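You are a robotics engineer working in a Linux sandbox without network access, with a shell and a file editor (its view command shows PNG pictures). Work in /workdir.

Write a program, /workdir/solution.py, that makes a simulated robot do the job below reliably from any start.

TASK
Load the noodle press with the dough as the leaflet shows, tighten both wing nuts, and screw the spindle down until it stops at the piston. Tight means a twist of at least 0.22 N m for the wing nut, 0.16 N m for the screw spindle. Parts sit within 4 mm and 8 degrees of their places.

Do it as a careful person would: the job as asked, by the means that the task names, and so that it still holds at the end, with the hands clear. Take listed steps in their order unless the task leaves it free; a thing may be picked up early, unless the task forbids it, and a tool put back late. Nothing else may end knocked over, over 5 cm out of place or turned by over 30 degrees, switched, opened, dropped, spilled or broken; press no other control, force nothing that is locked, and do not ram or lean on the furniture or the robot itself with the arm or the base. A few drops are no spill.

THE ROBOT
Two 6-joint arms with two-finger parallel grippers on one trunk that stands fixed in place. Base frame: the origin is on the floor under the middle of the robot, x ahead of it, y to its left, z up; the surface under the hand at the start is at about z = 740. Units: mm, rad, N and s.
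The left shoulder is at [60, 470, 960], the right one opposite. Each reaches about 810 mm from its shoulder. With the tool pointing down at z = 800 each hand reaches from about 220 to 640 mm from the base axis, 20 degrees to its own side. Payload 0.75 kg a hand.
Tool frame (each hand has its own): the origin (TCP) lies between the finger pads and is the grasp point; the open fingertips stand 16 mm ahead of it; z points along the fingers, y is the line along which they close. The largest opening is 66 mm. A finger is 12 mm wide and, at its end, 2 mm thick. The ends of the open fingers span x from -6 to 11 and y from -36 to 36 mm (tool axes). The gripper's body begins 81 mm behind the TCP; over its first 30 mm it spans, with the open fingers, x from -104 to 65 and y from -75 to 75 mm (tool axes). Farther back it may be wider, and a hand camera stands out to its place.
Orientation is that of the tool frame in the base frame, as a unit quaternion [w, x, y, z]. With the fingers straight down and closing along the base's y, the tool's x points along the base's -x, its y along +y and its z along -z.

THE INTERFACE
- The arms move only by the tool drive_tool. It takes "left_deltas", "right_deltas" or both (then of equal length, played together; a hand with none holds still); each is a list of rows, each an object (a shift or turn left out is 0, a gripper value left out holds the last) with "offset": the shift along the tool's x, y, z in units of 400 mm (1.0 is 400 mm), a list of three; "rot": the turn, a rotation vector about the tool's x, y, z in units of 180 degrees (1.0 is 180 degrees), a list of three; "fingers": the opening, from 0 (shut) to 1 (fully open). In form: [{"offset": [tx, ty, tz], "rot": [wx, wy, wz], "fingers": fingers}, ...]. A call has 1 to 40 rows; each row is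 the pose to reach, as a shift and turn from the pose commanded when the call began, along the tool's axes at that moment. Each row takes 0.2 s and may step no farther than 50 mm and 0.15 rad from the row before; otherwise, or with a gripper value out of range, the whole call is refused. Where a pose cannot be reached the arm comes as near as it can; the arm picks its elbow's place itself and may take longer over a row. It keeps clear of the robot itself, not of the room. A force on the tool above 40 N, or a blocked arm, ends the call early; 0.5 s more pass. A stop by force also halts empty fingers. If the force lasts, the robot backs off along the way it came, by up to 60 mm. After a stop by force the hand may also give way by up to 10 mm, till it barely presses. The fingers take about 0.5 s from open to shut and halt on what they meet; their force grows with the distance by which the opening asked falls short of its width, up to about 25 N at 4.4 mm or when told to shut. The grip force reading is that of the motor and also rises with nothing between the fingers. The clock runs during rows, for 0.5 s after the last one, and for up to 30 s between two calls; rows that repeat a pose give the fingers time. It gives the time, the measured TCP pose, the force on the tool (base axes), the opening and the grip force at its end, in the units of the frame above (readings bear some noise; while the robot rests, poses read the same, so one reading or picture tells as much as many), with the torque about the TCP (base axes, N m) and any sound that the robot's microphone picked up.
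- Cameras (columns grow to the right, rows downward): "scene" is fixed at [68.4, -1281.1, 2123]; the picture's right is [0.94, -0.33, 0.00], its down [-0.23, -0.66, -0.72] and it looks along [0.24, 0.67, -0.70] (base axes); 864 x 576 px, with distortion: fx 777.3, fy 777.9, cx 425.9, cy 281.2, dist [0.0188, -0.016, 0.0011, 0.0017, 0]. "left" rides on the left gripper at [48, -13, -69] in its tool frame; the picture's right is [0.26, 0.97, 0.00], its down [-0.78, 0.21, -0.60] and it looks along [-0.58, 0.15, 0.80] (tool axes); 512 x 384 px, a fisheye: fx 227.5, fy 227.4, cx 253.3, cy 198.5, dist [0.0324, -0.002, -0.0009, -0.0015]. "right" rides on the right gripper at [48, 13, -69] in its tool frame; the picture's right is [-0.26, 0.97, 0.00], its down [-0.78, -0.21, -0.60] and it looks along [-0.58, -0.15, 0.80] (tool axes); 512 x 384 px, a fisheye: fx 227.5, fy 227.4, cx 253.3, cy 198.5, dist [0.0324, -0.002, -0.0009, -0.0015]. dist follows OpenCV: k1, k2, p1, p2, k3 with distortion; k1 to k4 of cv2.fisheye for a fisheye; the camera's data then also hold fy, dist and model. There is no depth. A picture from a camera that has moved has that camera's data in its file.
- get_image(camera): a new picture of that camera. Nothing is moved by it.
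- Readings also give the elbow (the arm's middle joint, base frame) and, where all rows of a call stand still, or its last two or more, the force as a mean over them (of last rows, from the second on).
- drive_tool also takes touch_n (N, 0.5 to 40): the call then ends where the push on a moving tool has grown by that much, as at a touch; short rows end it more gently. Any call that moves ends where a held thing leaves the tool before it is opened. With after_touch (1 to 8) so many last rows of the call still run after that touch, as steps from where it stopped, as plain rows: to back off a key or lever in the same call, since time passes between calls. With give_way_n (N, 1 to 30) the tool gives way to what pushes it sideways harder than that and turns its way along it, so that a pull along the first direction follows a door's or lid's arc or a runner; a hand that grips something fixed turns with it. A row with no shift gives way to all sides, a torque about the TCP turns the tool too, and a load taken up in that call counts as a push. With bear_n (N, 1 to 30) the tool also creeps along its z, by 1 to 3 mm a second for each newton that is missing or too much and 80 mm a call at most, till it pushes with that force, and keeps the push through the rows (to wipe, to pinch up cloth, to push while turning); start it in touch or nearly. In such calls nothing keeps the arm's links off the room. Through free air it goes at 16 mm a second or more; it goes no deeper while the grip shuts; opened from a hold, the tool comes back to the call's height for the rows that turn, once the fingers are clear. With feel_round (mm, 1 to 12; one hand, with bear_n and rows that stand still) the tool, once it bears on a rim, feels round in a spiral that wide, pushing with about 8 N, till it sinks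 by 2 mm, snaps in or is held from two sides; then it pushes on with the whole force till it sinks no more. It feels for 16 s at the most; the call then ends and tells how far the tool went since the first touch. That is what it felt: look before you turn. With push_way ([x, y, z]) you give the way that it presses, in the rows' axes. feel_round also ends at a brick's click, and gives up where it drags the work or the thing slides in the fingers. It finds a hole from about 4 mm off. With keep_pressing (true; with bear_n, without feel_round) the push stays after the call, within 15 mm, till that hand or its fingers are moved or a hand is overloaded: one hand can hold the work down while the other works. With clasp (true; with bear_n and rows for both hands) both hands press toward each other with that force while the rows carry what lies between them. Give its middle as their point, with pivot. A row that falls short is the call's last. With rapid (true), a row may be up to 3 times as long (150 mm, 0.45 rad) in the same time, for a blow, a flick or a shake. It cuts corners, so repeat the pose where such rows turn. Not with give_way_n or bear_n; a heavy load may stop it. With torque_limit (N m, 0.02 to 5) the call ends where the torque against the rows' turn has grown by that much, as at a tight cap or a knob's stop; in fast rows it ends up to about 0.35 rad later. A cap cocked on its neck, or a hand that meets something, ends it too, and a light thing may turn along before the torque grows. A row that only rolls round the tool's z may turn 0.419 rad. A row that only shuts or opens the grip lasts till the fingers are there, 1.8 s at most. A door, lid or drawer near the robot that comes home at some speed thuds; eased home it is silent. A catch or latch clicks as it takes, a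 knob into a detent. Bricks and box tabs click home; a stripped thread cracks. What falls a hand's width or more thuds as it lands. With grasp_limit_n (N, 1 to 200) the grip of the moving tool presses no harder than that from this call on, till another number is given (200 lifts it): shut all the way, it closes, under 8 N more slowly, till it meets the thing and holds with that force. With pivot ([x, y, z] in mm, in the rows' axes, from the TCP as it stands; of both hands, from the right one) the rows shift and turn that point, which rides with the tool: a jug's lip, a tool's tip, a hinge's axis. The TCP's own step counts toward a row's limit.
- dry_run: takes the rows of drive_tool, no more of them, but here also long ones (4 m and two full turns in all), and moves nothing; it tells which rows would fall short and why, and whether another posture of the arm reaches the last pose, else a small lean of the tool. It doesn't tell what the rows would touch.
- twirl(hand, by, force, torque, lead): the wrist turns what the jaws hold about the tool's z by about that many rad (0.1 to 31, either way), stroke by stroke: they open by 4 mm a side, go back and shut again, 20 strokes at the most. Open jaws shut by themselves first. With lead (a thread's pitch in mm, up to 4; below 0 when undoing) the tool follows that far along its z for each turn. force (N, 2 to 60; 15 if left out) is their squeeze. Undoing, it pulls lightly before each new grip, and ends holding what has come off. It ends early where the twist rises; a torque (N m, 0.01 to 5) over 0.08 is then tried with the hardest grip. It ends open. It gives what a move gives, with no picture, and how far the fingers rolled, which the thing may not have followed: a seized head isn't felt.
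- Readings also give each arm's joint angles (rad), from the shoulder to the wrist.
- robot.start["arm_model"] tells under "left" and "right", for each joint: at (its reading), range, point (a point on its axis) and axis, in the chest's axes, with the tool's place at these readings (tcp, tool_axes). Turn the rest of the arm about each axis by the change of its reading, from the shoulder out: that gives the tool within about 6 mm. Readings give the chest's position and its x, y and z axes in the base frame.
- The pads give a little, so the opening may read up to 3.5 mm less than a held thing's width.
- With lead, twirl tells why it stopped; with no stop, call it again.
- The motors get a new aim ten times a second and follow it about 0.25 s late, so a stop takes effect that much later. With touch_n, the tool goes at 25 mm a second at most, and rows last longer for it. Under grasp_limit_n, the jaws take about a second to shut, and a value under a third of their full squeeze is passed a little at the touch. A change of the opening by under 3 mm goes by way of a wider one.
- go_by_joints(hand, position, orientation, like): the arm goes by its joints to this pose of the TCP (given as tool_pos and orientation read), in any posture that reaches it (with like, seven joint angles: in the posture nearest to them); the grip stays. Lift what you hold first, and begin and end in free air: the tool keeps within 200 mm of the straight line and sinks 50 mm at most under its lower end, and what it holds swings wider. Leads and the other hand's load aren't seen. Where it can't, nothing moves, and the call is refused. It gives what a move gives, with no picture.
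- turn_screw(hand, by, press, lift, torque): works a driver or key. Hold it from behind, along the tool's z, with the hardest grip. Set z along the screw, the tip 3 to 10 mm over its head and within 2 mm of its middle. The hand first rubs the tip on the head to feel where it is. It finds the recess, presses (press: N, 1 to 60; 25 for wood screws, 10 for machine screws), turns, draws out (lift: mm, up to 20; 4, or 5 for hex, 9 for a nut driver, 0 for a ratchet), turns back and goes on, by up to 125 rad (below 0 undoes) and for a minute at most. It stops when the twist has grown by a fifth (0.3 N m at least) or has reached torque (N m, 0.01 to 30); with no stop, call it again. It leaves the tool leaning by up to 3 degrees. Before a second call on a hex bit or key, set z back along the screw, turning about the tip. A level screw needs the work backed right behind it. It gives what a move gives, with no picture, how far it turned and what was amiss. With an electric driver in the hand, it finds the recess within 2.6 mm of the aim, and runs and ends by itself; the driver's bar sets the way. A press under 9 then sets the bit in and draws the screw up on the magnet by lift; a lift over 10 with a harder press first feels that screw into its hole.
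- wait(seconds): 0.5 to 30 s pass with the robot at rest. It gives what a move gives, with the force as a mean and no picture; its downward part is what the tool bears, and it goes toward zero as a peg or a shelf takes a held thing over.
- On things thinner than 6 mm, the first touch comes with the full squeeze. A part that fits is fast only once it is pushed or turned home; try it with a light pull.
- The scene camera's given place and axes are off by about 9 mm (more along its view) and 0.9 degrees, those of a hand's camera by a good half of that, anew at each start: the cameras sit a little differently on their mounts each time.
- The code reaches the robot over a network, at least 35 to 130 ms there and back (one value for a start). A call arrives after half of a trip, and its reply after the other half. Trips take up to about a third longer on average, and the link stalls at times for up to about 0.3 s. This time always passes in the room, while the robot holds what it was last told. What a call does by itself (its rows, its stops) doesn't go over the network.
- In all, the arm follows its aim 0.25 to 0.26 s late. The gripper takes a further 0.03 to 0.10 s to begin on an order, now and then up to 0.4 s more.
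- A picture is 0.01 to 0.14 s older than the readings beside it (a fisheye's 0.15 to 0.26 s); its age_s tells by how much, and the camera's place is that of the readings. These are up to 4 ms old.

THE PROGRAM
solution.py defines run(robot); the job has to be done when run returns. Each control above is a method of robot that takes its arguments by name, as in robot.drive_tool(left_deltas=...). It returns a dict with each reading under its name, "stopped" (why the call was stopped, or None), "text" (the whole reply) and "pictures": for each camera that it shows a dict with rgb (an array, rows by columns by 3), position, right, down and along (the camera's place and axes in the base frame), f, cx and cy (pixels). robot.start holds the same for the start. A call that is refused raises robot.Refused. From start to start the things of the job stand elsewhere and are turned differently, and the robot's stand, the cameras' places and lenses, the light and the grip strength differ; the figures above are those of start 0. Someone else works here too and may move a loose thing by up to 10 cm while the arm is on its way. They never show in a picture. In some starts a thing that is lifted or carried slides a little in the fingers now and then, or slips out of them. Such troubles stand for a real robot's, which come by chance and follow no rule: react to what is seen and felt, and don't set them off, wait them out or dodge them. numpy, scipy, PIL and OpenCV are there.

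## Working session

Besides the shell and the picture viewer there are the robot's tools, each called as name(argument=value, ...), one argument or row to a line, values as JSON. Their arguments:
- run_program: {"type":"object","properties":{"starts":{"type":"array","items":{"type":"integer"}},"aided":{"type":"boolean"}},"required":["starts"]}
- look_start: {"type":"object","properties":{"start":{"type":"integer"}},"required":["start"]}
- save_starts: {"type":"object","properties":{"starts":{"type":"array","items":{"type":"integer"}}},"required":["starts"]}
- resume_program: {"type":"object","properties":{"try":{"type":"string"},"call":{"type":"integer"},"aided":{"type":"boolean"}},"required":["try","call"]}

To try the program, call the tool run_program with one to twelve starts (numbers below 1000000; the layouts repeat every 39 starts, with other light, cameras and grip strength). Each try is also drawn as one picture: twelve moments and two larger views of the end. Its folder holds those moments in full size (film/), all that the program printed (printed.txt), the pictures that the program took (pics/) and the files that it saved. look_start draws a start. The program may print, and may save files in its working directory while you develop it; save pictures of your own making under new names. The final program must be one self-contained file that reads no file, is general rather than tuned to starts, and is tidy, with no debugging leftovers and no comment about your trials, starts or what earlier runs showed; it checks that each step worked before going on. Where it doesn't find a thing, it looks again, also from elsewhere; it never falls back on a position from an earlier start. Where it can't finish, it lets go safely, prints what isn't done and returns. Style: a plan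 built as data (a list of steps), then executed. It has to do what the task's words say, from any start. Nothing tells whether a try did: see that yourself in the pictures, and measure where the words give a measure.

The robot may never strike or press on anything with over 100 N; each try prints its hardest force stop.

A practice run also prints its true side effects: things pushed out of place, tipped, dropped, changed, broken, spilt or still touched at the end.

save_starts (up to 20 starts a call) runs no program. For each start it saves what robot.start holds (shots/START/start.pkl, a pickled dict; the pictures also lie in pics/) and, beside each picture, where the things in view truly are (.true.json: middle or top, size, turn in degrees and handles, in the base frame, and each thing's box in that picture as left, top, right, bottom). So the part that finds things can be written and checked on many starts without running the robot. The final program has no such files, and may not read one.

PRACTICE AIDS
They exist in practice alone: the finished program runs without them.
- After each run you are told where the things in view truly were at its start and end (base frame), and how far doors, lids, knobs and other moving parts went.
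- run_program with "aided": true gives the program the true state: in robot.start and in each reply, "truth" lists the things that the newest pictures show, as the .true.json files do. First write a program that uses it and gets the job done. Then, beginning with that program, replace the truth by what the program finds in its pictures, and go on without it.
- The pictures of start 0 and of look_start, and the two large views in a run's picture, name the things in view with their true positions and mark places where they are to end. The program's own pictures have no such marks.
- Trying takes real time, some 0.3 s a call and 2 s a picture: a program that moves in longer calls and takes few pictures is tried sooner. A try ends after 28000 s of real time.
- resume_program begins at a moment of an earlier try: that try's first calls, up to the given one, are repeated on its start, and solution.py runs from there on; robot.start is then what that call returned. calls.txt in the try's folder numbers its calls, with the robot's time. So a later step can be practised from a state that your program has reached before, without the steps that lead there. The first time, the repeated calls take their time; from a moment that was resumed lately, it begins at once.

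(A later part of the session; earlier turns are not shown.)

```bash
cd /workdir && cat world.py est.py kin.py find.py
```

```text
from geo import *
from kin import *
from est import *
from parts import *
from find import *


# ---------------------------------------------------------------- what is known to be where

SURE = 0.4
AT_REST = np.array([1, 1, 0.3, 0.002, 0.002, 1])


class World:
    """The things found so far: those on the table, those that ride on the stand, and the one in a hand."""

    def __init__(self, estimate):
        self.estimate, self.slots, self.riders, self.edge = estimate, {}, {}, GRID_X[0]
        self.hand = self.held = self.hold = None

    def at(self, name):
        return self.at('stand') @ self.riders[name] if name in self.riders else self.estimate.pose(self.slots[name])

    def things(self):
        return {name: self.at(name) for name in (*self.slots, *(self.riders if 'stand' in self.slots else ()))}

    def forget(self, name):
        self.slots.pop(name, None)
        self.riders.pop(name, None)

    def expect_at(self, name, pose, shift, spin):
        """Take a thing to rest within about shift and spin of this pose, whatever was seen of it before."""
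        self.slots[name] = self.estimate.add(pose, AT_REST * [shift, shift, 1, 1, 1, spin], self.slots.get(name))

    def scene(self, view, *skip):
        """The fingers and the known things, in a view's camera frame."""
        back, mount = inverse(self.estimate.camera(view)), inverse(self.estimate.mount(view.hand))
        scene = [(SHAPES[kind_of(name)], back @ pose) for name, pose in self.things().items() if name not in skip]
        if self.hand == view.hand and self.held not in skip:
            scene.append((SHAPES[kind_of(self.held)], mount @ self.hold))
        return scene + [(fingers_shape(view.width), mount)]

    def sight(self, view, name, least=SURE):
        """Look for a thing on the table near where it is expected, take in what is seen, and give how well it fits."""
        pose, spread = self.estimate.expect(view, self.slots[name])
        seen, share, information = hunt(view.picture, SHAPES[kind_of(name)], pose, spread, self.scene(view, name))
        if share > least:
            self.estimate.note(view, self.slots[name], seen, information)
        return share

    def seen_on(self, view, name, carrier, pose, doubt):
        """A thing's pose on its carrier, whose own pose is in the camera's frame, and how well its outline fits."""
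        spread = block_diag(carrier[:3, :3], carrier[:3, :3]) * doubt
        seen, share, _ = hunt(view.picture, SHAPES[kind_of(name)], carrier @ pose, spread, self.scene(view, name))
        return inverse(carrier) @ seen, share

    def sight_held(self, view, doubt):
        hold, share = self.seen_on(view, self.held, inverse(self.estimate.mount(view.hand)), self.hold, doubt)
        if share > SURE:
            self.hold = hold
        return share

    def sight_rider(self, view, name, doubt):
        stand = inverse(self.estimate.camera(view)) @ self.at('stand')
        pose, share = self.seen_on(view, name, stand, self.riders[name], doubt)
        if share > SURE:
            self.riders[name] = pose
        return share

    def best_views(self, views, name, pose):
        """The views in the order of how much of a thing's outline they would show at that pose, and how large."""
        def merit(view):
            seen = inverse(self.estimate.camera(view)) @ pose
            edges = Edges(view.picture, SHAPES[kind_of(name)], seen, self.scene(view, name))
            return len(edges.points) / np.linalg.norm(seen[:3, 3])
        return sorted(views, key=merit, reverse=True)

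    def sights(self, views, *skip):
        sights = []
        for view in views:
            camera, clear = self.estimate.camera(view), unhidden(view.picture, self.scene(view, *skip))
            sights.append((view.picture, camera, clear, likeness(view.picture, camera, clear)))
        return sights

    def free_cells(self, kind):
        """The cells of the grid where a thing of this kind may be: on the table, near enough, and not in another."""
        near = np.min([np.linalg.norm(GRID - shoulder(hand) * [1, 1, 0], axis=-1) for hand in SIDE], axis=0)
        free = (GRID[..., 0] > self.edge + 8) & (np.abs(GRID[..., 1]) < 620) & (near < (950 if kind == 'leaflet' else 790))
        for name, pose in self.things().items():
            if name in ('barrel', 'dough', 'piston'):
                free &= np.linalg.norm(GRID[..., :2] - pose[:2, 3], axis=-1) > 36
        return free

    def find(self, name, views, checks=None):
        """Search the table for a thing in some views and prove it in the checks; gives whether it was found."""
        kind, checks = kind_of(name), checks or views
        self.forget(name)
        sights, free = self.sights(views, *['block'] * (kind in ('disc', 'spindle'))), self.free_cells(kind)
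        guesses = [(score, pose, 0.08 if period else 1e-3) for rest, period in RESTS[kind]
                   for pose, score in likely_poses(sights, kind, rest, period, free, 4)]
        best, shift = (SURE + 0.15, None, None), 10 if kind == 'leaflet' else 3
        for score, pose, spin in sorted(guesses, key=lambda guess: -guess[0])[:5]:
            self.expect_at(name, pose, shift, spin)
            share = np.mean([self.sight(view, name, 1) for view in self.best_views(checks, name, pose)[:3]])
            best = max(best, (share + 0.5 * score, pose, spin), key=lambda entry: entry[0])
            if share > 0.7:
                break
        _, pose, spin = best
        if pose is None:
            self.forget(name)
            return False
        self.expect_at(name, pose, shift, spin)
        for view in self.best_views(checks, name, pose)[:3]:
            self.sight(view, name)
        return True
from geo import *
from kin import *


# ---------------------------------------------------------------- what is where

OFFSET_DOUBT = np.radians([1.5, 0.8, 0.8, 4.0, 1.5, 4.0])
MOUNT_DOUBT = np.array([0.6, 0.6, 1.0, 0.004, 0.004, 0.004])
VIEW_DOUBT = np.array([0.45, 0.45, 0.45, 0.003, 0.003, 0.003])


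class View:
    """A hand camera's picture with the arm's readings at that moment."""

    def __init__(self, hand, picture, joints, reading, width):
        self.hand, self.picture, self.joints, self.reading, self.width = hand, picture, joints, reading, width


class Estimate:
    """Least squares over all sightings for each arm's joint offsets and camera mount, and for the poses of things."""

    def __init__(self, mounts):
        self.anchors, self.sightings = [], []
        self.state, self.prior, self.covariance = np.zeros(0), np.zeros(0), np.zeros((0, 0))
        self.offset_slot = {hand: self.add(None, OFFSET_DOUBT) for hand in SIDE}
        self.mount_slot = {hand: self.add(mounts[hand], MOUNT_DOUBT) for hand in SIDE}

    def add(self, anchor, doubt, spare=None):
        """Take in six more unknowns and give their slot, which is the spare one if no sighting rests on that."""
        if spare is None or any(slot == spare for _, slot, _, _ in self.sightings):
            spare = len(self.anchors)
            self.anchors.append(None)
            self.state, self.prior = np.pad(self.state, (0, 6)), np.pad(self.prior, (0, 6))
            self.covariance = np.pad(self.covariance, (0, 6))
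        own = slice(6 * spare, 6 * spare + 6)
        self.anchors[spare], self.prior[own], self.covariance[own, own] = anchor, 1 / np.square(doubt), np.diag(np.square(doubt))
        return spare

    def pose(self, slot):
        return nudge(self.anchors[slot], self.state.reshape(-1, 6)[slot])

    def offsets(self, hand):
        return self.state.reshape(-1, 6)[self.offset_slot[hand]]

    def mount(self, hand):
        return self.pose(self.mount_slot[hand])

    def tool(self, hand, joints, reading):
        """The true pose of a tool at these readings."""
        return chain(hand, joints + self.offsets(hand))[0] @ inverse(chain(hand, joints)[0]) @ reading

    def camera(self, view):
        return self.tool(view.hand, view.joints, view.reading) @ self.mount(view.hand)

    def linear(self, view, slot):
        """A thing's pose as a view should show it, its slopes to the unknowns, which those are, and the view's own noise."""
        tool = self.tool(view.hand, view.joints, view.reading)
        camera, pose = tool @ self.mount(view.hand), self.pose(slot)
        _, points, axes = chain(view.hand, view.joints + self.offsets(view.hand))

        def shifts(ways):
            return np.hstack([ways, np.zeros((3, 3))])

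        def spins(ways, about):
            return np.hstack([np.cross(ways, pose[:3, 3] - about), ways])

        own = tool[:3, :3].T
        back = block_diag(camera[:3, :3].T, camera[:3, :3].T)
        slope = back @ np.vstack([-spins(axes, points), -shifts(own), -spins(own, camera[:3, 3]), np.eye(6)]).T
        noise = back @ np.vstack([shifts(own), spins(own, tool[:3, 3])]).T * VIEW_DOUBT
        slots = np.array([self.offset_slot[view.hand], self.mount_slot[view.hand], slot])
        return inverse(camera) @ pose, slope, (6 * slots[:, None] + np.arange(6)).ravel(), noise @ noise.T

    def expect(self, view, slot):
        """A thing's pose as a view should show it, and the spread of that (as for fit)."""
        pose, slope, index, noise = self.linear(view, slot)
        return pose, np.linalg.cholesky(slope @ self.covariance[np.ix_(index, index)] @ slope.T + noise)

    def note(self, view, slot, seen, information):
        self.sightings.append((View(view.hand, None, view.joints, view.reading, view.width), slot, seen, information))
        self.solve()

    def solve(self):
        for _ in range(2):
            normal, pull = np.diag(self.prior), -self.prior * self.state
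            for view, slot, seen, information in self.sightings:
                pose, slope, index, noise = self.linear(view, slot)
                miss = gap(seen, pose)
                weight = information @ np.linalg.inv(np.eye(6) + noise @ information)
                if view is not self.sightings[-1][0]:
                    weight = weight / max(1.0, math.sqrt(abs(miss @ weight @ miss) / 12))
                normal[np.ix_(index, index)] += slope.T @ weight @ slope
                pull[index] += slope.T @ weight @ miss
            self.covariance = np.linalg.inv(normal)
            self.state = self.state + self.covariance @ pull
from geo import *


# ---------------------------------------------------------------- arms

SIDE = {'left': 1, 'right': -1}
UPPER, FORE, WRIST, CROOK = math.hypot(300, 60), 300.0, 200.0, math.atan2(60, 300)
DOWNWARD = np.diag([-1.0, 1.0, -1.0])


def shoulder(hand):
    return np.array([60.0, 470.0 * SIDE[hand], 960.0])


def about_y(angle):
    c, s = math.cos(angle), math.sin(angle)
    return np.array([[c, 0, s], [0, 1, 0], [-s, 0, c]])


def about_z(angle):
    c, s = math.cos(angle), math.sin(angle)
    return np.array([[c, -s, 0], [s, c, 0], [0, 0, 1]])


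def chain(hand, q):
    """The tool's pose at six joint angles, and a point on each joint's axis with that axis."""
    side, base = SIDE[hand], shoulder(hand)
    swing = about_z(-side * q[0])
    elbow = base + UPPER * (swing @ about_y(q[1] + CROOK))[:, 2]
    fore = swing @ about_y(q[1] + q[2])
    wrist = elbow + FORE * fore[:, 2]
    rolled = fore @ about_z(-side * q[3])
    tool = rolled @ about_y(q[4]) @ about_z(-side * q[5])
    points = np.array([base, base, elbow, wrist, wrist, wrist])
    axes = np.array([-side * Z, swing[:, 1], swing[:, 1], -side * fore[:, 2], rolled[:, 1], -side * tool[:, 2]])
    return frame(wrist + WRIST * tool[:, 2], tool), points, axes


def joints_for(hand, pose):
    """The joint angles that reach the pose with the elbow up and the wrist unflipped, or come nearest to it."""
    side = SIDE[hand]
    reach = pose[:3, 3] - WRIST * pose[:3, 2] - shoulder(hand)
    span = np.linalg.norm(reach)
    heading, slope = math.atan2(reach[1], reach[0]), math.acos(reach[2] / span)
    span = min(max(span, 60.0), UPPER + FORE - 0.5)
    upper = slope - math.acos((UPPER ** 2 + span ** 2 - FORE ** 2) / (2 * UPPER * span))
    fore = upper + math.acos((span ** 2 - UPPER ** 2 - FORE ** 2) / (2 * UPPER * FORE))
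    rest = (about_z(heading) @ about_y(fore)).T @ pose[:3, :3]
    return np.array([-side * heading, upper - CROOK, fore - upper + CROOK, -side * math.atan2(rest[1, 2], rest[0, 2]),
                     math.acos(np.clip(rest[2, 2], -1, 1)), -side * math.atan2(rest[2, 1], -rest[2, 0])])


def stretch(hand, pose):
    return np.linalg.norm(pose[:3, 3] - WRIST * pose[:3, 2] - shoulder(hand))


def bearing(hand, place):
    way = np.asarray(place)[:2] - shoulder(hand)[:2]
    return math.atan2(way[1], way[0])


def pointing(place, yaw, lean=0.0, toward=None):
    """Fingers down with the tool's -x along yaw, then leant so that they point toward that heading."""
    toward = yaw if toward is None else toward
    return frame(place, turn(lean * np.array([math.sin(toward), -math.cos(toward), 0])) @ about_z(yaw) @ DOWNWARD)


def read_pose(reply, hand):
    w, x, y, z = reply[hand + '_orientation']
    return frame(reply[hand + '_tool_pos'], Rotation.from_quat([x, y, z, w]).as_matrix())


def read_joints(reply, hand):
    return np.array(reply[hand + '_joint angles'])[[0, 1, 3, 4, 5, 6]]


def within_reach(hand, pose, far=590.0):
    """The pose, leant about the TCP just as much as the arm needs to reach it."""
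    toward = bearing(hand, pose[:3, 3])
    step = np.r_[0, 0, 0, 0.03 * math.sin(toward), -0.03 * math.cos(toward), 0]
    for _ in range(45):
        if stretch(hand, pose) <= far:
            break
        pose = nudge(pose, step)
    return pose
from geo import *
from kin import *
from est import *
from parts import *


# ---------------------------------------------------------------- finding things

CELL, LAYER = 4.0, 10.0
GRID_X, GRID_Y, GRID_Z = np.arange(160, 980, CELL), np.arange(-680, 680, CELL), TABLE + np.arange(5, 100, LAYER)
GRID = np.stack(np.meshgrid(GRID_X, GRID_Y, [0.0], indexing='ij'), axis=-1)[:, :, 0]


def find_mount(picture, told, width):
    """Where a hand's camera truly sits in the tool's frame, from the outline of the open fingers."""
    fingers = fingers_shape(width)
    grid = lattice((shift_of(X), 18, 25), (shift_of(Y), 18, 25), (shift_of(Z), 2.5, 3))
    found = [search(picture, fingers, nudge(told, shift_of(Z * depth)), grid) for depth in np.linspace(-28, 28, 9)]
    fits = [fit(picture, fingers, pose, np.diag([5, 5, 5, 0.005, 0.005, 0.005]), (), (8, 6, 4, 3, 2, 2), told)
            for pose, _ in sorted(found, key=lambda f: -f[1])[:3]]
    return inverse(max(fits, key=lambda f: f[1])[0])


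def unhidden(picture, scene):
    """Which pixels show neither a thing of the scene nor the lens's rim."""
    pixels = np.stack(np.meshgrid(np.arange(1.5, picture.width, 4), np.arange(1.5, picture.height, 4)), axis=-1)
    depth, _ = cast(scene, np.zeros(3), picture.rays(pixels.reshape(-1, 2)))
    clear = np.isinf(depth).reshape(pixels.shape[:2]) & picture.inside(pixels, 0)
    return cv2.resize(cv2.erode(clear.astype(np.uint8), np.ones((3, 3))), (picture.width, picture.height),
                      interpolation=cv2.INTER_NEAREST) > 0


def shown_at(picture, camera, clear, height):
    """The cells of the grid that a picture shows at that height, and the rows and columns of their pixels."""
    cells = np.nonzero(np.linalg.norm(GRID[..., :2] - camera[:2, 3], axis=-1) < 480)
    pixels = picture.pixels(carry(inverse(camera), GRID[cells] + Z * height))
    cols, rows = np.rint(np.clip(pixels, 0, [picture.width - 1, picture.height - 1])).astype(int).T
    shown = picture.inside(pixels) & clear[rows, cols]
    return (cells[0][shown], cells[1][shown]), (rows[shown], cols[shown])


def likeness(picture, camera, clear):
    """For each stuff, how much each pixel looks like it rather than like the table."""
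    cells, pixels = shown_at(picture, camera, clear, TABLE)
    shade = np.log(picture.colour + 8)
    middle = shade[pixels][(np.abs(GRID[cells][:, :2] - [480, 0]) < [170, 480]).all(axis=1)]
    ratio = shade - np.median(middle if len(middle) > 50 else shade[clear], axis=0)
    plain = (clear & (np.abs(ratio @ GREY) < 0.4) & (np.abs(ratio @ YELLOW) < 0.12)).astype(np.float32)
    ratio -= cv2.blur(ratio * plain[..., None], (71, 71)) / (cv2.blur(plain, (71, 71))[..., None] + 0.03)
    speck = np.abs((shade - np.log(cv2.medianBlur(picture.rgb, 25) + 8.0)) @ GREY)
    dark, white, yellow, red, speck = (np.clip(value, 0, 1) for value in (
        ratio @ GREY / -0.45, ratio @ GREY / 0.3, (ratio @ YELLOW - 0.1) / 0.35,
        (ratio[..., 0] - ratio[..., 1] - 0.25) / 0.15, speck / 0.25))
    steel = speck * (1 - yellow)
    return {IRON: dark * (1 - yellow), POST: steel, STEEL: steel, SHINE: np.maximum(steel, white * (1 - yellow)),
            BRASS: np.maximum(yellow * (1 - red), 0.5 * white), DOUGH: white * (1 - yellow), WOOD: red}


def likely_poses(sights, kind, rest, period, allowed, most):
    """The likeliest poses of a thing that rests so and looks the same when turned by period.

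    sights holds (picture, camera, unhidden pixels, likeness); each level slice of the thing is matched
    against what all pictures together show at that height.
    """
    slices = {}
    for solid in MARKS[kind]:
        points = carry(rest, skin([solid], 3.0))
        for height in GRID_Z:
            cut = points[np.abs(points[:, 2] - height) <= LAYER / 2]
            if len(cut) > 5:
                slices.setdefault((height, solid.stuff), []).append(cut)
    reach = max(np.linalg.norm(cut[:, :2], axis=1).max() for cuts in slices.values() for cut in cuts)
    half, yaws = int(reach / CELL) + 8, np.arange(0, period + 1e-6, min(15 / reach, 0.5))
    scores = np.zeros((len(yaws),) + GRID.shape[:2], np.float32)
    for (height, stuff), cuts in slices.items():
        total, count = np.zeros(GRID.shape[:2], np.float32), np.full(GRID.shape[:2], 0.5, np.float32)
        for picture, camera, clear, like in sights:
            cells, pixels = shown_at(picture, camera, clear, height)
            total[cells] += like[stuff][pixels]
            count[cells] += 1
        for score, yaw in zip(scores, yaws):
            shape = np.zeros((2 * half + 1, 2 * half + 1), np.float32)
            for cut in cuts:
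                corners = np.rint(cut @ about_z(yaw).T / CELL)[:, [1, 0]].astype(np.int32) + half
                cv2.fillConvexPoly(shape, cv2.convexHull(np.ascontiguousarray(corners)), 1)
            margin = cv2.dilate(shape, np.ones((9, 9))) - cv2.dilate(shape, np.ones((3, 3)))
            score += cv2.filter2D(total / count, -1, shape / shape.sum() - margin / margin.sum()) / len(slices)
    best, found, apart = np.where(allowed, scores.max(axis=0), -1), [], max(5, half // 5)
    for _ in range(most):
        i, j = np.unravel_index(best.argmax(), best.shape)
        found.append((upright(GRID_X[i], GRID_Y[j], 0, yaws[scores[:, i, j].argmax()]) @ rest, best[i, j]))
        best[max(i - apart, 0):i + apart + 1, max(j - apart, 0):j + apart + 1] = -1
    return found


def table_edge(sights, behind):
    """The x of the table's front edge: the last strong, long, straight edge that lies before the given x."""
    steps = []
    for picture, camera, clear, _ in sights:
        cells, pixels = shown_at(picture, camera, clear, TABLE)
        laid = np.full(GRID.shape, np.nan)
        laid[cells] = np.log(picture.colour[pixels] + 8)
        steps.append(np.minimum(np.linalg.norm(laid[2:] - laid[:-2], axis=-1), 0.25)[:, np.abs(GRID_Y) < 450])
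    steps = np.hstack(steps)
    profile = np.nansum(steps, axis=1) / (np.isfinite(steps).sum(axis=1) + 20)
    profile = (profile - np.roll(profile, -4))[GRID_X[1:-1] < behind]
    return GRID_X[1:-1][np.flatnonzero(profile >= 0.75 * profile.max())[-1]]
```

```bash
cd /workdir && cat geo.py; cat tmp/ck.py off.py dv.py mont.py; ls runs | tail -20
```

```text
import functools
import itertools
import math
from collections import namedtuple

import numpy as np
import cv2
from scipy.linalg import block_diag
from scipy.spatial.transform import Rotation
from scipy.spatial import ConvexHull, cKDTree
from scipy.ndimage import map_coordinates

X, Y, Z = np.eye(3)
TABLE = 740.0


# ---------------------------------------------------------------- poses

def unit(v):
    v = np.asarray(v, float)
    return v / (np.linalg.norm(v, axis=-1, keepdims=True) + 1e-12)


def turn(vector):
    return Rotation.from_rotvec(vector).as_matrix()


def turn_of(matrix):
    return Rotation.from_matrix(matrix[:3, :3]).as_rotvec()


def frame(place=(0, 0, 0), axes=None):
    pose = np.eye(4)
    pose[:3, 3] = place
    if axes is not None:
        pose[:3, :3] = axes
    return pose


def upright(x, y, z, yaw=0.0):
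    return frame((x, y, z), turn(Z * yaw))


def inverse(pose):
    return frame(-pose[:3, :3].T @ pose[:3, 3], pose[:3, :3].T)


def carry(pose, points):
    return np.asarray(points, float) @ pose[:3, :3].T + pose[:3, 3]


def nudge(pose, step):
    """The pose shifted by step[:3] and turned about its origin by step[3:], in the outer axes."""
    return frame(pose[:3, 3] + step[:3], turn(step[3:]) @ pose[:3, :3])


def gap(pose, other):
    """The step that nudges other to pose."""
    return np.r_[pose[:3, 3] - other[:3, 3], turn_of(pose[:3, :3] @ other[:3, :3].T)]


def yaw_of(pose):
    return math.atan2(pose[1, 0], pose[0, 0])


def wrap(angle, period=2 * math.pi):
    return (angle + period / 2) % period - period / 2


def across(axis):
    u = unit(np.cross(axis, X if abs(axis[0]) < 0.9 else Y))
    return u, np.cross(axis, u)


# ---------------------------------------------------------------- solids

class Tube:
    """A round rod from a to b, with a bore if one is given."""

    def __init__(self, stuff, a, b, radius, bore=0.0, rims=(0, 1), count=None):
        self.stuff, self.a, self.b = stuff, np.array(a, float), np.array(b, float)
        self.radius, self.bore, self.rims = radius, bore, rims
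        self.length = np.linalg.norm(self.b - self.a)
        self.axis = (self.b - self.a) / self.length
        self.round, self.long = count or (int(np.clip(2.5 * radius, 16, 60)), int(np.clip(self.length / 3.5, 2, 20)))

    def hit(self, eye, rays):
        start = eye - self.a
        height, climb = start @ self.axis, rays @ self.axis
        climb = np.where(np.abs(climb) < 1e-9, 1e-9, climb)
        ends = -height / climb, (self.length - height) / climb
        flat = start - height * self.axis
        a, b = np.maximum(1 - climb ** 2, 1e-12), rays @ flat

        def span(radius):
            square = b * b - a * (flat @ flat - radius * radius)
            root = np.sqrt(np.maximum(square, 0))
            return np.where(square > 0, (-b - root) / a, np.inf), np.where(square > 0, (-b + root) / a, -np.inf)

        near, far = span(self.radius)
        near, far = np.maximum(near, np.minimum(*ends)), np.minimum(far, np.maximum(*ends))
        if self.bore:
            enter, leave = span(self.bore)
            near = np.where((near > enter) & (near < leave), leave, near)
        return np.where((near < far) & (near > 0), near, np.inf)

    def outline(self, eye):
        u, v = across(self.axis)
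        angles = np.arange(self.round)[:, None] * 2 * math.pi / self.round
        out, along = np.cos(angles) * u + np.sin(angles) * v, np.cos(angles) * v - np.sin(angles) * u
        points, ways = [], []
        for rim in self.rims:
            for radius in (self.radius, self.bore):
                if radius:
                    points.append((self.a, self.b)[rim] + radius * out)
                    ways.append(along)
        flat = eye - self.a
        flat = flat - (flat @ self.axis) * self.axis
        cosine = min(self.radius / (np.linalg.norm(flat) + 1e-9), 1.0)
        steps = (np.arange(self.long)[:, None] + 0.5) / self.long * self.length * self.axis
        for sign in (-1, 1):
            side = cosine * unit(flat) + sign * math.sqrt(1 - cosine ** 2) * np.cross(self.axis, unit(flat))
            points.append(self.a + steps + self.radius * side)
            ways.append(np.tile(self.axis, (self.long, 1)))
        return np.vstack(points), np.vstack(ways)


class Ball:
    def __init__(self, stuff, centre, radius, count=24):
        self.stuff, self.centre, self.radius, self.count = stuff, np.array(centre, float), radius, count

    def hit(self, eye, rays):
        start = eye - self.centre
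        b = rays @ start
        square = b * b - start @ start + self.radius ** 2
        near = -b - np.sqrt(np.maximum(square, 0))
        return np.where((square > 0) & (near > 0), near, np.inf)

    def outline(self, eye):
        distance = np.linalg.norm(eye - self.centre)
        axis, sine = (eye - self.centre) / distance, min(self.radius / distance, 1.0)
        u = unit(np.cross(axis, [0.3, 0.9, 0.01]))
        v = np.cross(axis, u)
        angles = np.arange(self.count)[:, None] * 2 * math.pi / max(self.count, 1)
        out = np.cos(angles) * u + np.sin(angles) * v
        return self.centre + self.radius * (sine * axis + math.sqrt(1 - sine ** 2) * out), np.cross(axis, out)


class Hull:
    """The convex hull of some corners; lines are the (corner, corner, samples) that show as edges."""

    def __init__(self, stuff, corners, lines=()):
        self.stuff, self.corners = stuff, np.array(corners, float)
        self.faces = np.unique(np.round(ConvexHull(self.corners).equations, 6), axis=0)
        points, ways = [np.zeros((0, 3))], [np.zeros((0, 3))]
        for i, j, count in lines:
            a, b = self.corners[i], self.corners[j]
            points.append(a + (np.arange(count)[:, None] + 0.5) / count * (b - a))
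            ways.append(np.tile(unit(b - a), (count, 1)))
        self.points, self.ways = np.vstack(points), np.vstack(ways)

    def hit(self, eye, rays):
        height, climb = self.faces[:, :3] @ eye + self.faces[:, 3], rays @ self.faces[:, :3].T
        reach = -height / np.where(np.abs(climb) < 1e-9, 1e-9, climb)
        near = np.where(climb < 0, reach, -np.inf).max(axis=1)
        far = np.where(climb >= 0, reach, np.inf).min(axis=1)
        return np.where((near < far) & (near > 0), near, np.inf)

    def outline(self, eye):
        return self.points, self.ways


def box(stuff, low, high, counts=(0, 0, 0)):
    corners = [[(low, high)[k >> axis & 1][axis] for axis in range(3)] for k in range(8)]
    lines = [(k, k | 1 << axis, counts[axis]) for axis in range(3) for k in range(8) if counts[axis] and not k >> axis & 1]
    return Hull(stuff, corners, lines)


def cast(scene, eye, rays):
    """Depth and stuff of what each ray meets first; scene is a list of (solids, pose)."""
    depth, stuff = np.full(len(rays), np.inf), np.zeros(len(rays), int)
    for solids, pose in scene:
        own_eye, own_rays = carry(inverse(pose), eye), rays @ pose[:3, :3]
        for solid in solids:
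            reach = solid.hit(own_eye, own_rays)
            stuff = np.where(reach < depth, solid.stuff, stuff)
            depth = np.minimum(depth, reach)
    return depth, stuff


NOTHING, IRON, POST, STEEL, BRASS, DOUGH, WOOD, FINGER, SHINE = range(9)


# ---------------------------------------------------------------- pictures

class Picture:
    """A camera's picture with its lens; all geometry here is in the camera's own frame."""

    def __init__(self, shot):
        self.rgb = np.asarray(shot['rgb'])
        self.focus, self.middle = np.array([shot['f'], shot.get('fy', shot['f'])]), np.array([shot['cx'], shot['cy']])
        self.lens, self.fisheye = np.array(shot.get('dist', np.zeros(5)), float), shot.get('model') == 'fisheye'
        axes = Rotation.from_matrix(np.column_stack([shot['right'], shot['down'], shot['along']])).as_matrix()
        self.told = frame(shot['position'], axes)
        self.colour = cv2.GaussianBlur(self.rgb.astype(np.float32), (0, 0), 0.6)
        self.height, self.width = self.rgb.shape[:2]

    def pixels(self, points):
        points = np.atleast_2d(points)
        k = self.lens
        if self.fisheye:
            side = np.hypot(points[:, 0], points[:, 1]) + 1e-9
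            angle = np.arctan2(side, points[:, 2])
            s = np.minimum(angle, 1.6) ** 2
            flat = points[:, :2] * (angle * (1 + s * (k[0] + s * (k[1] + s * (k[2] + s * k[3])))) / side)[:, None]
        else:
            x, y = (points[:, :2] / np.maximum(points[:, 2:], 1e-6)).T
            s = np.minimum(x * x + y * y, 2.0)
            grow = 1 + s * (k[0] + s * (k[1] + s * k[4]))
            flat = np.column_stack([x * grow + 2 * k[2] * x * y + k[3] * (s + 2 * x * x),
                                    y * grow + 2 * k[3] * x * y + k[2] * (s + 2 * y * y)])
        return flat * self.focus + self.middle

    def rays(self, pixels):
        pixels = np.atleast_2d(pixels).astype(float)
        flat = (pixels - self.middle) / self.focus
        if not self.fisheye:
            for _ in range(4):
                flat = flat + (pixels - self.pixels(np.column_stack([flat, np.ones(len(flat))]))) / self.focus
            return unit(np.column_stack([flat, np.ones(len(flat))]))
        bent = np.linalg.norm(flat, axis=1) + 1e-9
        angle, k = bent, self.lens
        for _ in range(4):
            s = angle ** 2
            angle = bent / (1 + s * (k[0] + s * (k[1] + s * (k[2] + s * k[3]))))
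        return np.column_stack([flat * (np.sin(angle) / bent)[:, None], np.cos(angle)])

    def inside(self, pixels, margin=3):
        good = np.all((pixels > margin) & (pixels < [self.width - 1 - margin, self.height - 1 - margin]), axis=-1)
        if self.fisheye:
            good &= np.linalg.norm(pixels - self.middle, axis=-1) < 250 - margin
        return good

    def sample(self, pixels):
        flat = pixels.reshape(-1, 2).T[::-1]
        planes = [map_coordinates(self.colour[:, :, c], flat, order=1, mode='nearest') for c in range(3)]
        return np.stack(planes, axis=-1).reshape(pixels.shape[:-1] + (3,))


def outline_of(solids, eye):
    parts = [solid.outline(eye) for solid in solids]
    return np.vstack([p[0] for p in parts]), np.vstack([p[1] for p in parts])


class Edges:
    """The visible edge points of a model at a pose, with what lies on either side of each."""

    def __init__(self, picture, solids, pose, others=()):
        points, ways = outline_of(solids, inverse(pose)[:3, 3])
        seen = carry(pose, points)
        pixels = picture.pixels(seen)
        along = picture.pixels(seen + 0.05 * ways @ pose[:3, :3].T) - pixels
        index = np.flatnonzero(picture.inside(pixels) & (seen[:, 2] > 0))
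        points, seen, pixels, along = points[index], seen[index], pixels[index], unit(along[index])
        normals = np.column_stack([-along[:, 1], along[:, 0]])
        scene, distance = [(solids, pose)] + list(others), np.linalg.norm(seen, axis=1)
        probes = np.vstack([pixels + s * normals for s in (-1.5, -0.15, 0.15, 1.5)])
        depth, stuff = (a.reshape(4, -1) for a in cast(scene, np.zeros(3), picture.rays(probes)))
        near = np.minimum(depth, distance + 400)
        visible = np.maximum(near[1], near[2]) > distance - 0.6
        kink = np.abs(near[0] + near[3] - 2 * distance) > 0.7 * 1.5 * distance / picture.focus[0]
        keep = visible & (kink | (stuff[0] != stuff[3]))
        self.index, self.points, self.pixels, self.normals = index[keep], points[keep], pixels[keep], normals[keep]
        self.behind, self.ahead = stuff[0, keep], stuff[3, keep]
        self.step = (np.abs(near[1] - near[2]) > 2)[keep]


GREY = np.array([0.3, 0.5, 0.2])
YELLOW = np.array([0.6, 0.4, -1.0])
RED = np.array([1.2, -0.8, -0.4])


def contrast_rule(behind, ahead):
    """The colour change expected across an edge from one stuff to another; zero where it may be any."""
    if behind == ahead:
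        return np.zeros(3)
    for stuff, colour in ((FINGER, -GREY), (BRASS, YELLOW), (WOOD, RED), (DOUGH, GREY), (SHINE, GREY), (IRON, -GREY)):
        if stuff in (behind, ahead):
            if stuff == IRON and POST in (behind, ahead):
                break
            return colour if stuff == ahead else -colour
    return np.zeros(3)


RULES = np.array([[contrast_rule(a, b) for b in range(9)] for a in range(9)])


def edge_scores(picture, edges, offsets):
    """How much each place along each edge point's normal looks like that edge, from 0 toward 1."""
    along = edges.normals[:, None, ::-1] * [1, -1]
    line = edges.pixels[:, None] + offsets[None, :, None] * edges.normals[:, None]
    wide = np.concatenate([line[:, :1] - np.array([1.0, 0.5])[:, None] * edges.normals[:, None], line,
                           line[:, -1:] + np.array([0.5, 1.0])[:, None] * edges.normals[:, None]], axis=1)
    colours = sum(picture.sample(wide + k * along) for k in (-1, 0, 1)) / 3
    change = colours[:, 4:] - colours[:, :-4]
    rule = RULES[edges.behind, edges.ahead]
    score = np.where(rule.any(axis=1)[:, None], np.einsum('nsc,nc->ns', change, rule),
                     np.linalg.norm(change, axis=2) / math.sqrt(3))
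    level = (colours[:, 2:-2] @ GREY).mean(axis=1, keepdims=True)
    return np.maximum(score, 0) / (0.1 * level + 6) * picture.inside(line, 1)


def match(picture, edges, reach):
    """For each edge point the shift along its normal to the edge in the picture, and how sure that is."""
    offsets = np.arange(-math.ceil(reach) - 0.5, math.ceil(reach) + 0.6, 0.5)
    score = edge_scores(picture, edges, offsets)
    before, here, after = score[:, :-2], score[:, 1:-1], score[:, 2:]
    merit = np.where((here >= before) & (here > after), here / (1 + here), 0) * np.exp(-(offsets[1:-1] / reach) ** 2)
    rows, best = np.arange(len(score)), merit.argmax(axis=1)
    a, b, c = before[rows, best], here[rows, best], after[rows, best]
    shift = offsets[1:-1][best] + 0.25 * (a - c) / np.minimum(a - 2 * b + c, -1e-9) * (merit[rows, best] > 0)
    return shift, np.where(merit[rows, best] > 0, b * b / (0.25 + b * b), 0)


def fit(picture, solids, pose, spread, others=(), reaches=(6, 4, 3, 2, 2), anchor=None):
    """Refine a model's pose in the camera's frame to the picture's edges.

    spread is a 6 x k matrix whose columns are the steps (as for nudge) that the pose may be off from the anchor,
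    one standard deviation each. Gives the pose, the share of edge points that agree, and their information matrix.
    """
    anchor = pose if anchor is None else anchor
    state = np.linalg.lstsq(spread, gap(pose, anchor), rcond=None)[0]
    share, information = 0.0, np.zeros((6, 6))
    for reach in reaches:
        pose = nudge(anchor, spread @ state)
        edges = Edges(picture, solids, pose, others)
        if len(edges.points) < 8:
            return pose, 0.0, np.zeros((6, 6))
        shift, sure = match(picture, edges, reach)
        slope = slopes(picture, edges, pose)
        lever, step = slope @ spread, np.zeros(len(state))
        for width in (reach, reach / 2, max(reach / 3, 0.7), max(reach / 4, 0.6)):
            weight = sure / (1 + ((shift - lever @ step) / width) ** 2) ** 2 / 1.5 ** 2
            step = np.linalg.solve(lever.T * weight @ lever + np.eye(len(state)), lever.T * weight @ shift - state)
        state = state + step
        share = float(np.mean(sure * (np.abs(shift - lever @ step) < 1.0)))
        information = slope.T * weight @ slope
    return nudge(anchor, spread @ state), share, information


def slopes(picture, edges, pose):
    """How far each edge point moves along its normal, in pixels, for a nudge of the pose."""
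    seen = carry(pose, edges.points)
    shift = np.column_stack([np.sum((picture.pixels(seen + 0.01 * axis) - edges.pixels) * edges.normals, axis=1)
                             for axis in (X, Y, Z)]) / 0.01
    return np.hstack([shift, np.cross(seen - pose[:3, 3], shift)])


def search(picture, solids, pose, steps, others=()):
    """Of the pose nudged by each of the steps, the one whose edges agree best with the picture, and how well."""
    edges = Edges(picture, solids, pose, others)
    if len(edges.points) < 8:
        return pose, 0.0
    pick = np.linspace(0, len(edges.points) - 1, min(len(edges.points), 220)).astype(int)
    arms = edges.points[pick] @ pose[:3, :3].T
    turned = np.einsum('kij,nj->kni', Rotation.from_rotvec(steps[:, 3:]).as_matrix(), arms)
    pixels = picture.pixels((turned + (pose[:3, 3] + steps[:, :3])[:, None]).reshape(-1, 3)).reshape(len(steps), -1, 2)
    good = picture.inside(pixels)
    cols, rows = (np.clip(np.rint(pixels[..., k]).astype(int), 0, n - 1) for k, n in enumerate((picture.width, picture.height)))
    soft = cv2.GaussianBlur(picture.colour, (0, 0), 1.2)
    level = 0.1 * soft @ GREY + 6
    slope_x, slope_y = (cv2.Sobel(soft, cv2.CV_32F, *way) / (2.5 * level[..., None]) for way in ((1, 0), (0, 1)))
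    normals, rule = edges.normals[pick].astype(np.float32), RULES[edges.behind, edges.ahead][pick]
    change = slope_x[rows, cols] * normals[:, :1] + slope_y[rows, cols] * normals[:, 1:]
    score = np.where(rule.any(axis=1), np.einsum('knc,nc->kn', change, rule), 0.6 * np.linalg.norm(change, axis=2) / math.sqrt(3))
    merit = np.mean(good * score / (1 + np.abs(score)), axis=1)
    return nudge(pose, steps[merit.argmax()]), float(merit.max())


def lattice(*ranges):
    """All sums of one step from each range; a range is (six-vector, how far either way, how many values)."""
    steps = np.zeros((1, 6))
    for way, far, count in ranges:
        steps = (steps[:, None] + np.linspace(-far, far, count)[:, None] * way).reshape(-1, 6)
    return steps


def shift_of(way):
    return np.r_[way, 0, 0, 0]


def spin_of(axis):
    return np.r_[0, 0, 0, axis]


def hunt(picture, solids, pose, spread, others=(), budget=9000):
    """Search three standard deviations round a pose, along the ways that show most in the picture; then fit."""
    edges = Edges(picture, solids, pose, others)
    if len(edges.points) < 12:
        return pose, 0.0, np.zeros((6, 6))
    _, sizes, ways = np.linalg.svd(slopes(picture, edges, pose) @ spread / math.sqrt(len(edges.points)), full_matrices=False)
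    halves, best = np.floor(2.0 * sizes + 0.3), pose
    while halves.any():
        used = halves.copy()
        while np.prod(2 * used + 1) > budget:
            used = np.floor(used * 0.9)
        steps = lattice(*[(spread @ way, 1.5 * half / size, int(2 * count + 1))
                          for way, size, half, count in zip(ways, sizes, halves, used) if count])
        best, _ = search(picture, solids, best, steps, others)
        halves = np.where(used < halves, np.ceil(halves / (used + 1)), 0) if np.any(used < halves) else 0 * halves
    return fit(picture, solids, best, 3 * spread, others, (4, 3, 2, 2), pose)
"""load a dev checkpoint offline"""
import sys,pickle; sys.path.insert(0,'/workdir')
import job as J
from job import *
import geo,kin,est,parts,arm,find,world,plan
np.set_printoptions(precision=1, suppress=True, linewidth=220)
DEG=np.array([1,1,1,57.3,57.3,57.3])
class Un(pickle.Unpickler):
    def persistent_load(s,n): return None if n=='SPY' else getattr(J,n)
def ck(run,k): return Un(open(f'/workdir/runs/{run}/ck{k}.pkl','rb')).load()[0]
def log(run): return pickle.load(open(f'/workdir/runs/{run}/log.pkl','rb'))
"""offline helpers on logs"""
import pickle,time,os,sys
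from dv import *
from est import *
from parts import *
from proto import find_mount, NAMES, true_pose, DEG
def views_of(run):
    L=pickle.load(open(f'/workdir/runs/{run}/log.pkl','rb')); out=[]; last=None
    for n,kw,r in L:
        if 'left_tool_pos' in r: last=r
        if n=='get_image' and kw['camera'] in SIDE:
            h=kw['camera']; v=View(h,Picture(r['pictures'][h]),read_joints(last,h),read_pose(last,h),last[h+'_grip_width']); v.truth=r.get('truth'); v.time=last['time']; out.append(v)
    return L[0][2],out
def mounts_of(run,st):
    f=f'/workdir/tmp/mount_{run}.pkl'
    if not os.path.exists(f):
        M={}
        for h in SIDE:
            pic=Picture(st['pictures'][h]); M[h],sh=find_mount(pic,inverse(pic.told)@read_pose(st,h),st[h+'_grip_width'])
        pickle.dump(M,open(f,'wb'))
    return pickle.load(open(f,'rb'))
def truths(run):
    T={}
    for t in truth(int(run.split('start')[1])):
        n=NAMES.get(t['name'],t['name'].split()[-1])
        if n=='nut': n='nut2' if 'nut1' in T else 'nut1'
        T[n]=true_pose(t)
    return T
def calibrated(run):
    st,V=views_of(run); E=Estimate(mounts_of(run,st)); s=E.add(truths(run)['stand'],[.6,.6,.3,.001,.001,.01])
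    for rep in range(2):
      for v in sorted(V,key=lambda v:np.linalg.norm(v.picture.pixels(carry(E.expect(v,s)[0],[[0,0,90]]))-[256,150])):
        if getattr(v,'done',0): continue
        T,sp=E.expect(v,s); T2,sh,I=hunt(v.picture,SHAPES['stand'],T,sp,[(fingers_shape(v.width),inverse(E.mount(v.hand)))])
        if sh>.45: E.note(v,s,T2,I); v.done=1
    return E,V
import json,pickle
from PIL import Image
from geo import *
np.set_printoptions(precision=2, suppress=True, linewidth=200)
def load(path):
    s=json.load(open(path[:-4]+'.json')); s['rgb']=np.array(Image.open(path).convert('RGB')); return Picture(s)
def draw(pic,items,sc=3,crop=None,gamma=0.75):
    im=(255*(pic.rgb/255.)**gamma).astype(np.uint8)
    if crop is None: crop=(0,0,pic.width,pic.height)
    l,t,r,b=[int(v) for v in crop]; l=max(l,0);t=max(t,0)
    im=cv2.resize(im[t:b,l:r],None,fx=sc,fy=sc,interpolation=cv2.INTER_CUBIC).copy()
    for px,col in items:
        for u,v in px:
            cv2.circle(im,(int(((u-l+.5)*sc-.5)*16),int(((v-t+.5)*sc-.5)*16)),20,col,-1,cv2.LINE_AA,4)
    return im
def sheet(ims,cols,path='/workdir/tmp/m.png'):
    h=max(i.shape[0] for i in ims);w=max(i.shape[1] for i in ims)
    W=np.zeros((h*((len(ims)+cols-1)//cols),w*cols,3),np.uint8)
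    for k,i in enumerate(ims): W[(k//cols)*h:(k//cols)*h+i.shape[0],(k%cols)*w:(k%cols)*w+i.shape[1]]=i
    Image.fromarray(W).save(path)
def truth(s):
    th={}
    for c in ['scene','left','right']:
        for x in json.load(open(f'/workdir/shots/{s%39}/pics/000_{c}.true.json'))['things']: th[(x['name'],tuple(x['centre']))]=x
    return list(th.values())
from kin import *
exec(open('/workdir/dev.py').read())
def shots(run):
    """(hand, Picture, last readings, truth things) for each picture of a dev log"""
    out=[]; last=None
    for n,kw,r in pickle.load(open(f'/workdir/runs/{run}/log.pkl','rb')):
        if 'left_tool_pos' in r: last=r
        if n=='get_image': out.append((kw['camera'],Picture(r['pictures'][kw['camera']]),last,r.get('truth')))
    return out
def bundle(p,free,obs,groups,reaches,verbose=True,psd=5.0):
    """obs: (picture, group key, build(p)->solids, others(pose)->scene). groups: key->[anchor, spread, state]"""
    p=dict(p); p0=dict(p); keys=list(groups); off={}; n=len(free)
    for k in keys: off[k]=n; n+=groups[k][1].shape[1]
    for reach in reaches:
        rows=[]; cache={}
        for pic,k,build,others in obs:
            a,sp,st=groups[k]; T=nudge(a,sp@st)
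            if build not in cache: cache[build]=[build(p)]+[build({**p,f:p[f]+.02}) for f in free]
            B=cache[build]
            e=Edges(pic,B[0],T,others(T) if others else ())
            if len(e.points)<8: continue
            sh,sure=match(pic,e,reach); eye=inverse(T)[:3,3]
            J=np.array([np.sum((pic.pixels(carry(T,outline_of(b,eye)[0][e.index]))-e.pixels)*e.normals,1)/.02 for b in B[1:]]).T.reshape(len(sh),len(free))
            rows.append((np.r_[np.arange(len(free)),off[k]+np.arange(len(st))].astype(int),np.hstack([J,slopes(pic,e,T)@sp]),sh,sure))
        x=np.zeros(n); cur=np.r_[[(p[f]-p0[f])/psd**2 for f in free],np.concatenate([groups[k][2] for k in keys])]
        for wd in (reach,reach/2,max(reach/3,.6)):
            H=np.diag(np.r_[[1/psd**2]*len(free),np.ones(n-len(free))]); b=-cur.copy()
            for i,J,sh,sure in rows:
                w=sure/(1+((sh-J@x[i])/wd)**2)**2
                H[np.ix_(i,i)]+=J.T*w@J; b[i]+=J.T*w@sh
            x=np.linalg.solve(H,b)
        for j,f in enumerate(free): p[f]+=x[j]
        for k in keys: groups[k][2]=groups[k][2]+x[off[k]:off[k]+len(groups[k][2])]
        res=np.concatenate([sh-J@x[i] for i,J,sh,s in rows]); su=np.concatenate([r[3] for r in rows])
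    if verbose:
        sd=np.sqrt(np.diag(np.linalg.inv(H)))
        print('share',np.mean(su*(abs(res)<1)).round(3),'med',np.median(abs(res)).round(3)); print('dict('+', '.join(f'{f}={p[f]:.2f}' for f in p)+')'); print({f:round(float(s),2) for f,s in zip(free,sd) if s>.3})
    return p
import sys
from PIL import Image, ImageDraw
# usage: mont.py cols scale [crop=l,t,r,b] files...
cols=int(sys.argv[1]); sc=float(sys.argv[2]); fs=sys.argv[3:]; crop=None
if fs[0].startswith('crop='): crop=tuple(map(int,fs[0][5:].split(','))); fs=fs[1:]
ims=[Image.open(f).convert('RGB') for f in fs]
if crop: ims=[m.crop(crop) for m in ims]
ims=[m.resize((int(m.width*sc),int(m.height*sc)),Image.BICUBIC) for m in ims]
w=max(m.width for m in ims);h=max(m.height for m in ims)
W=Image.new('RGB',(w*cols,h*((len(ims)+cols-1)//cols)))
for i,(m,f) in enumerate(zip(ims,fs)):
    ImageDraw.Draw(m).text((3,3),f.split('/')[-1][:-4],fill=(255,0,255)); W.paste(m,((i%cols)*w,(i//cols)*h))
W.save('/workdir/tmp/m.png')
029_start27
029_start29
029_start35
029_start4
029_start6
029_start7
029_start8
029_start9
030_start1
030_start14
030_start18
030_start27
030_start4
030_start7
030_start8
030_start9
031_start0
031_start21
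031_start35
031_start8
```

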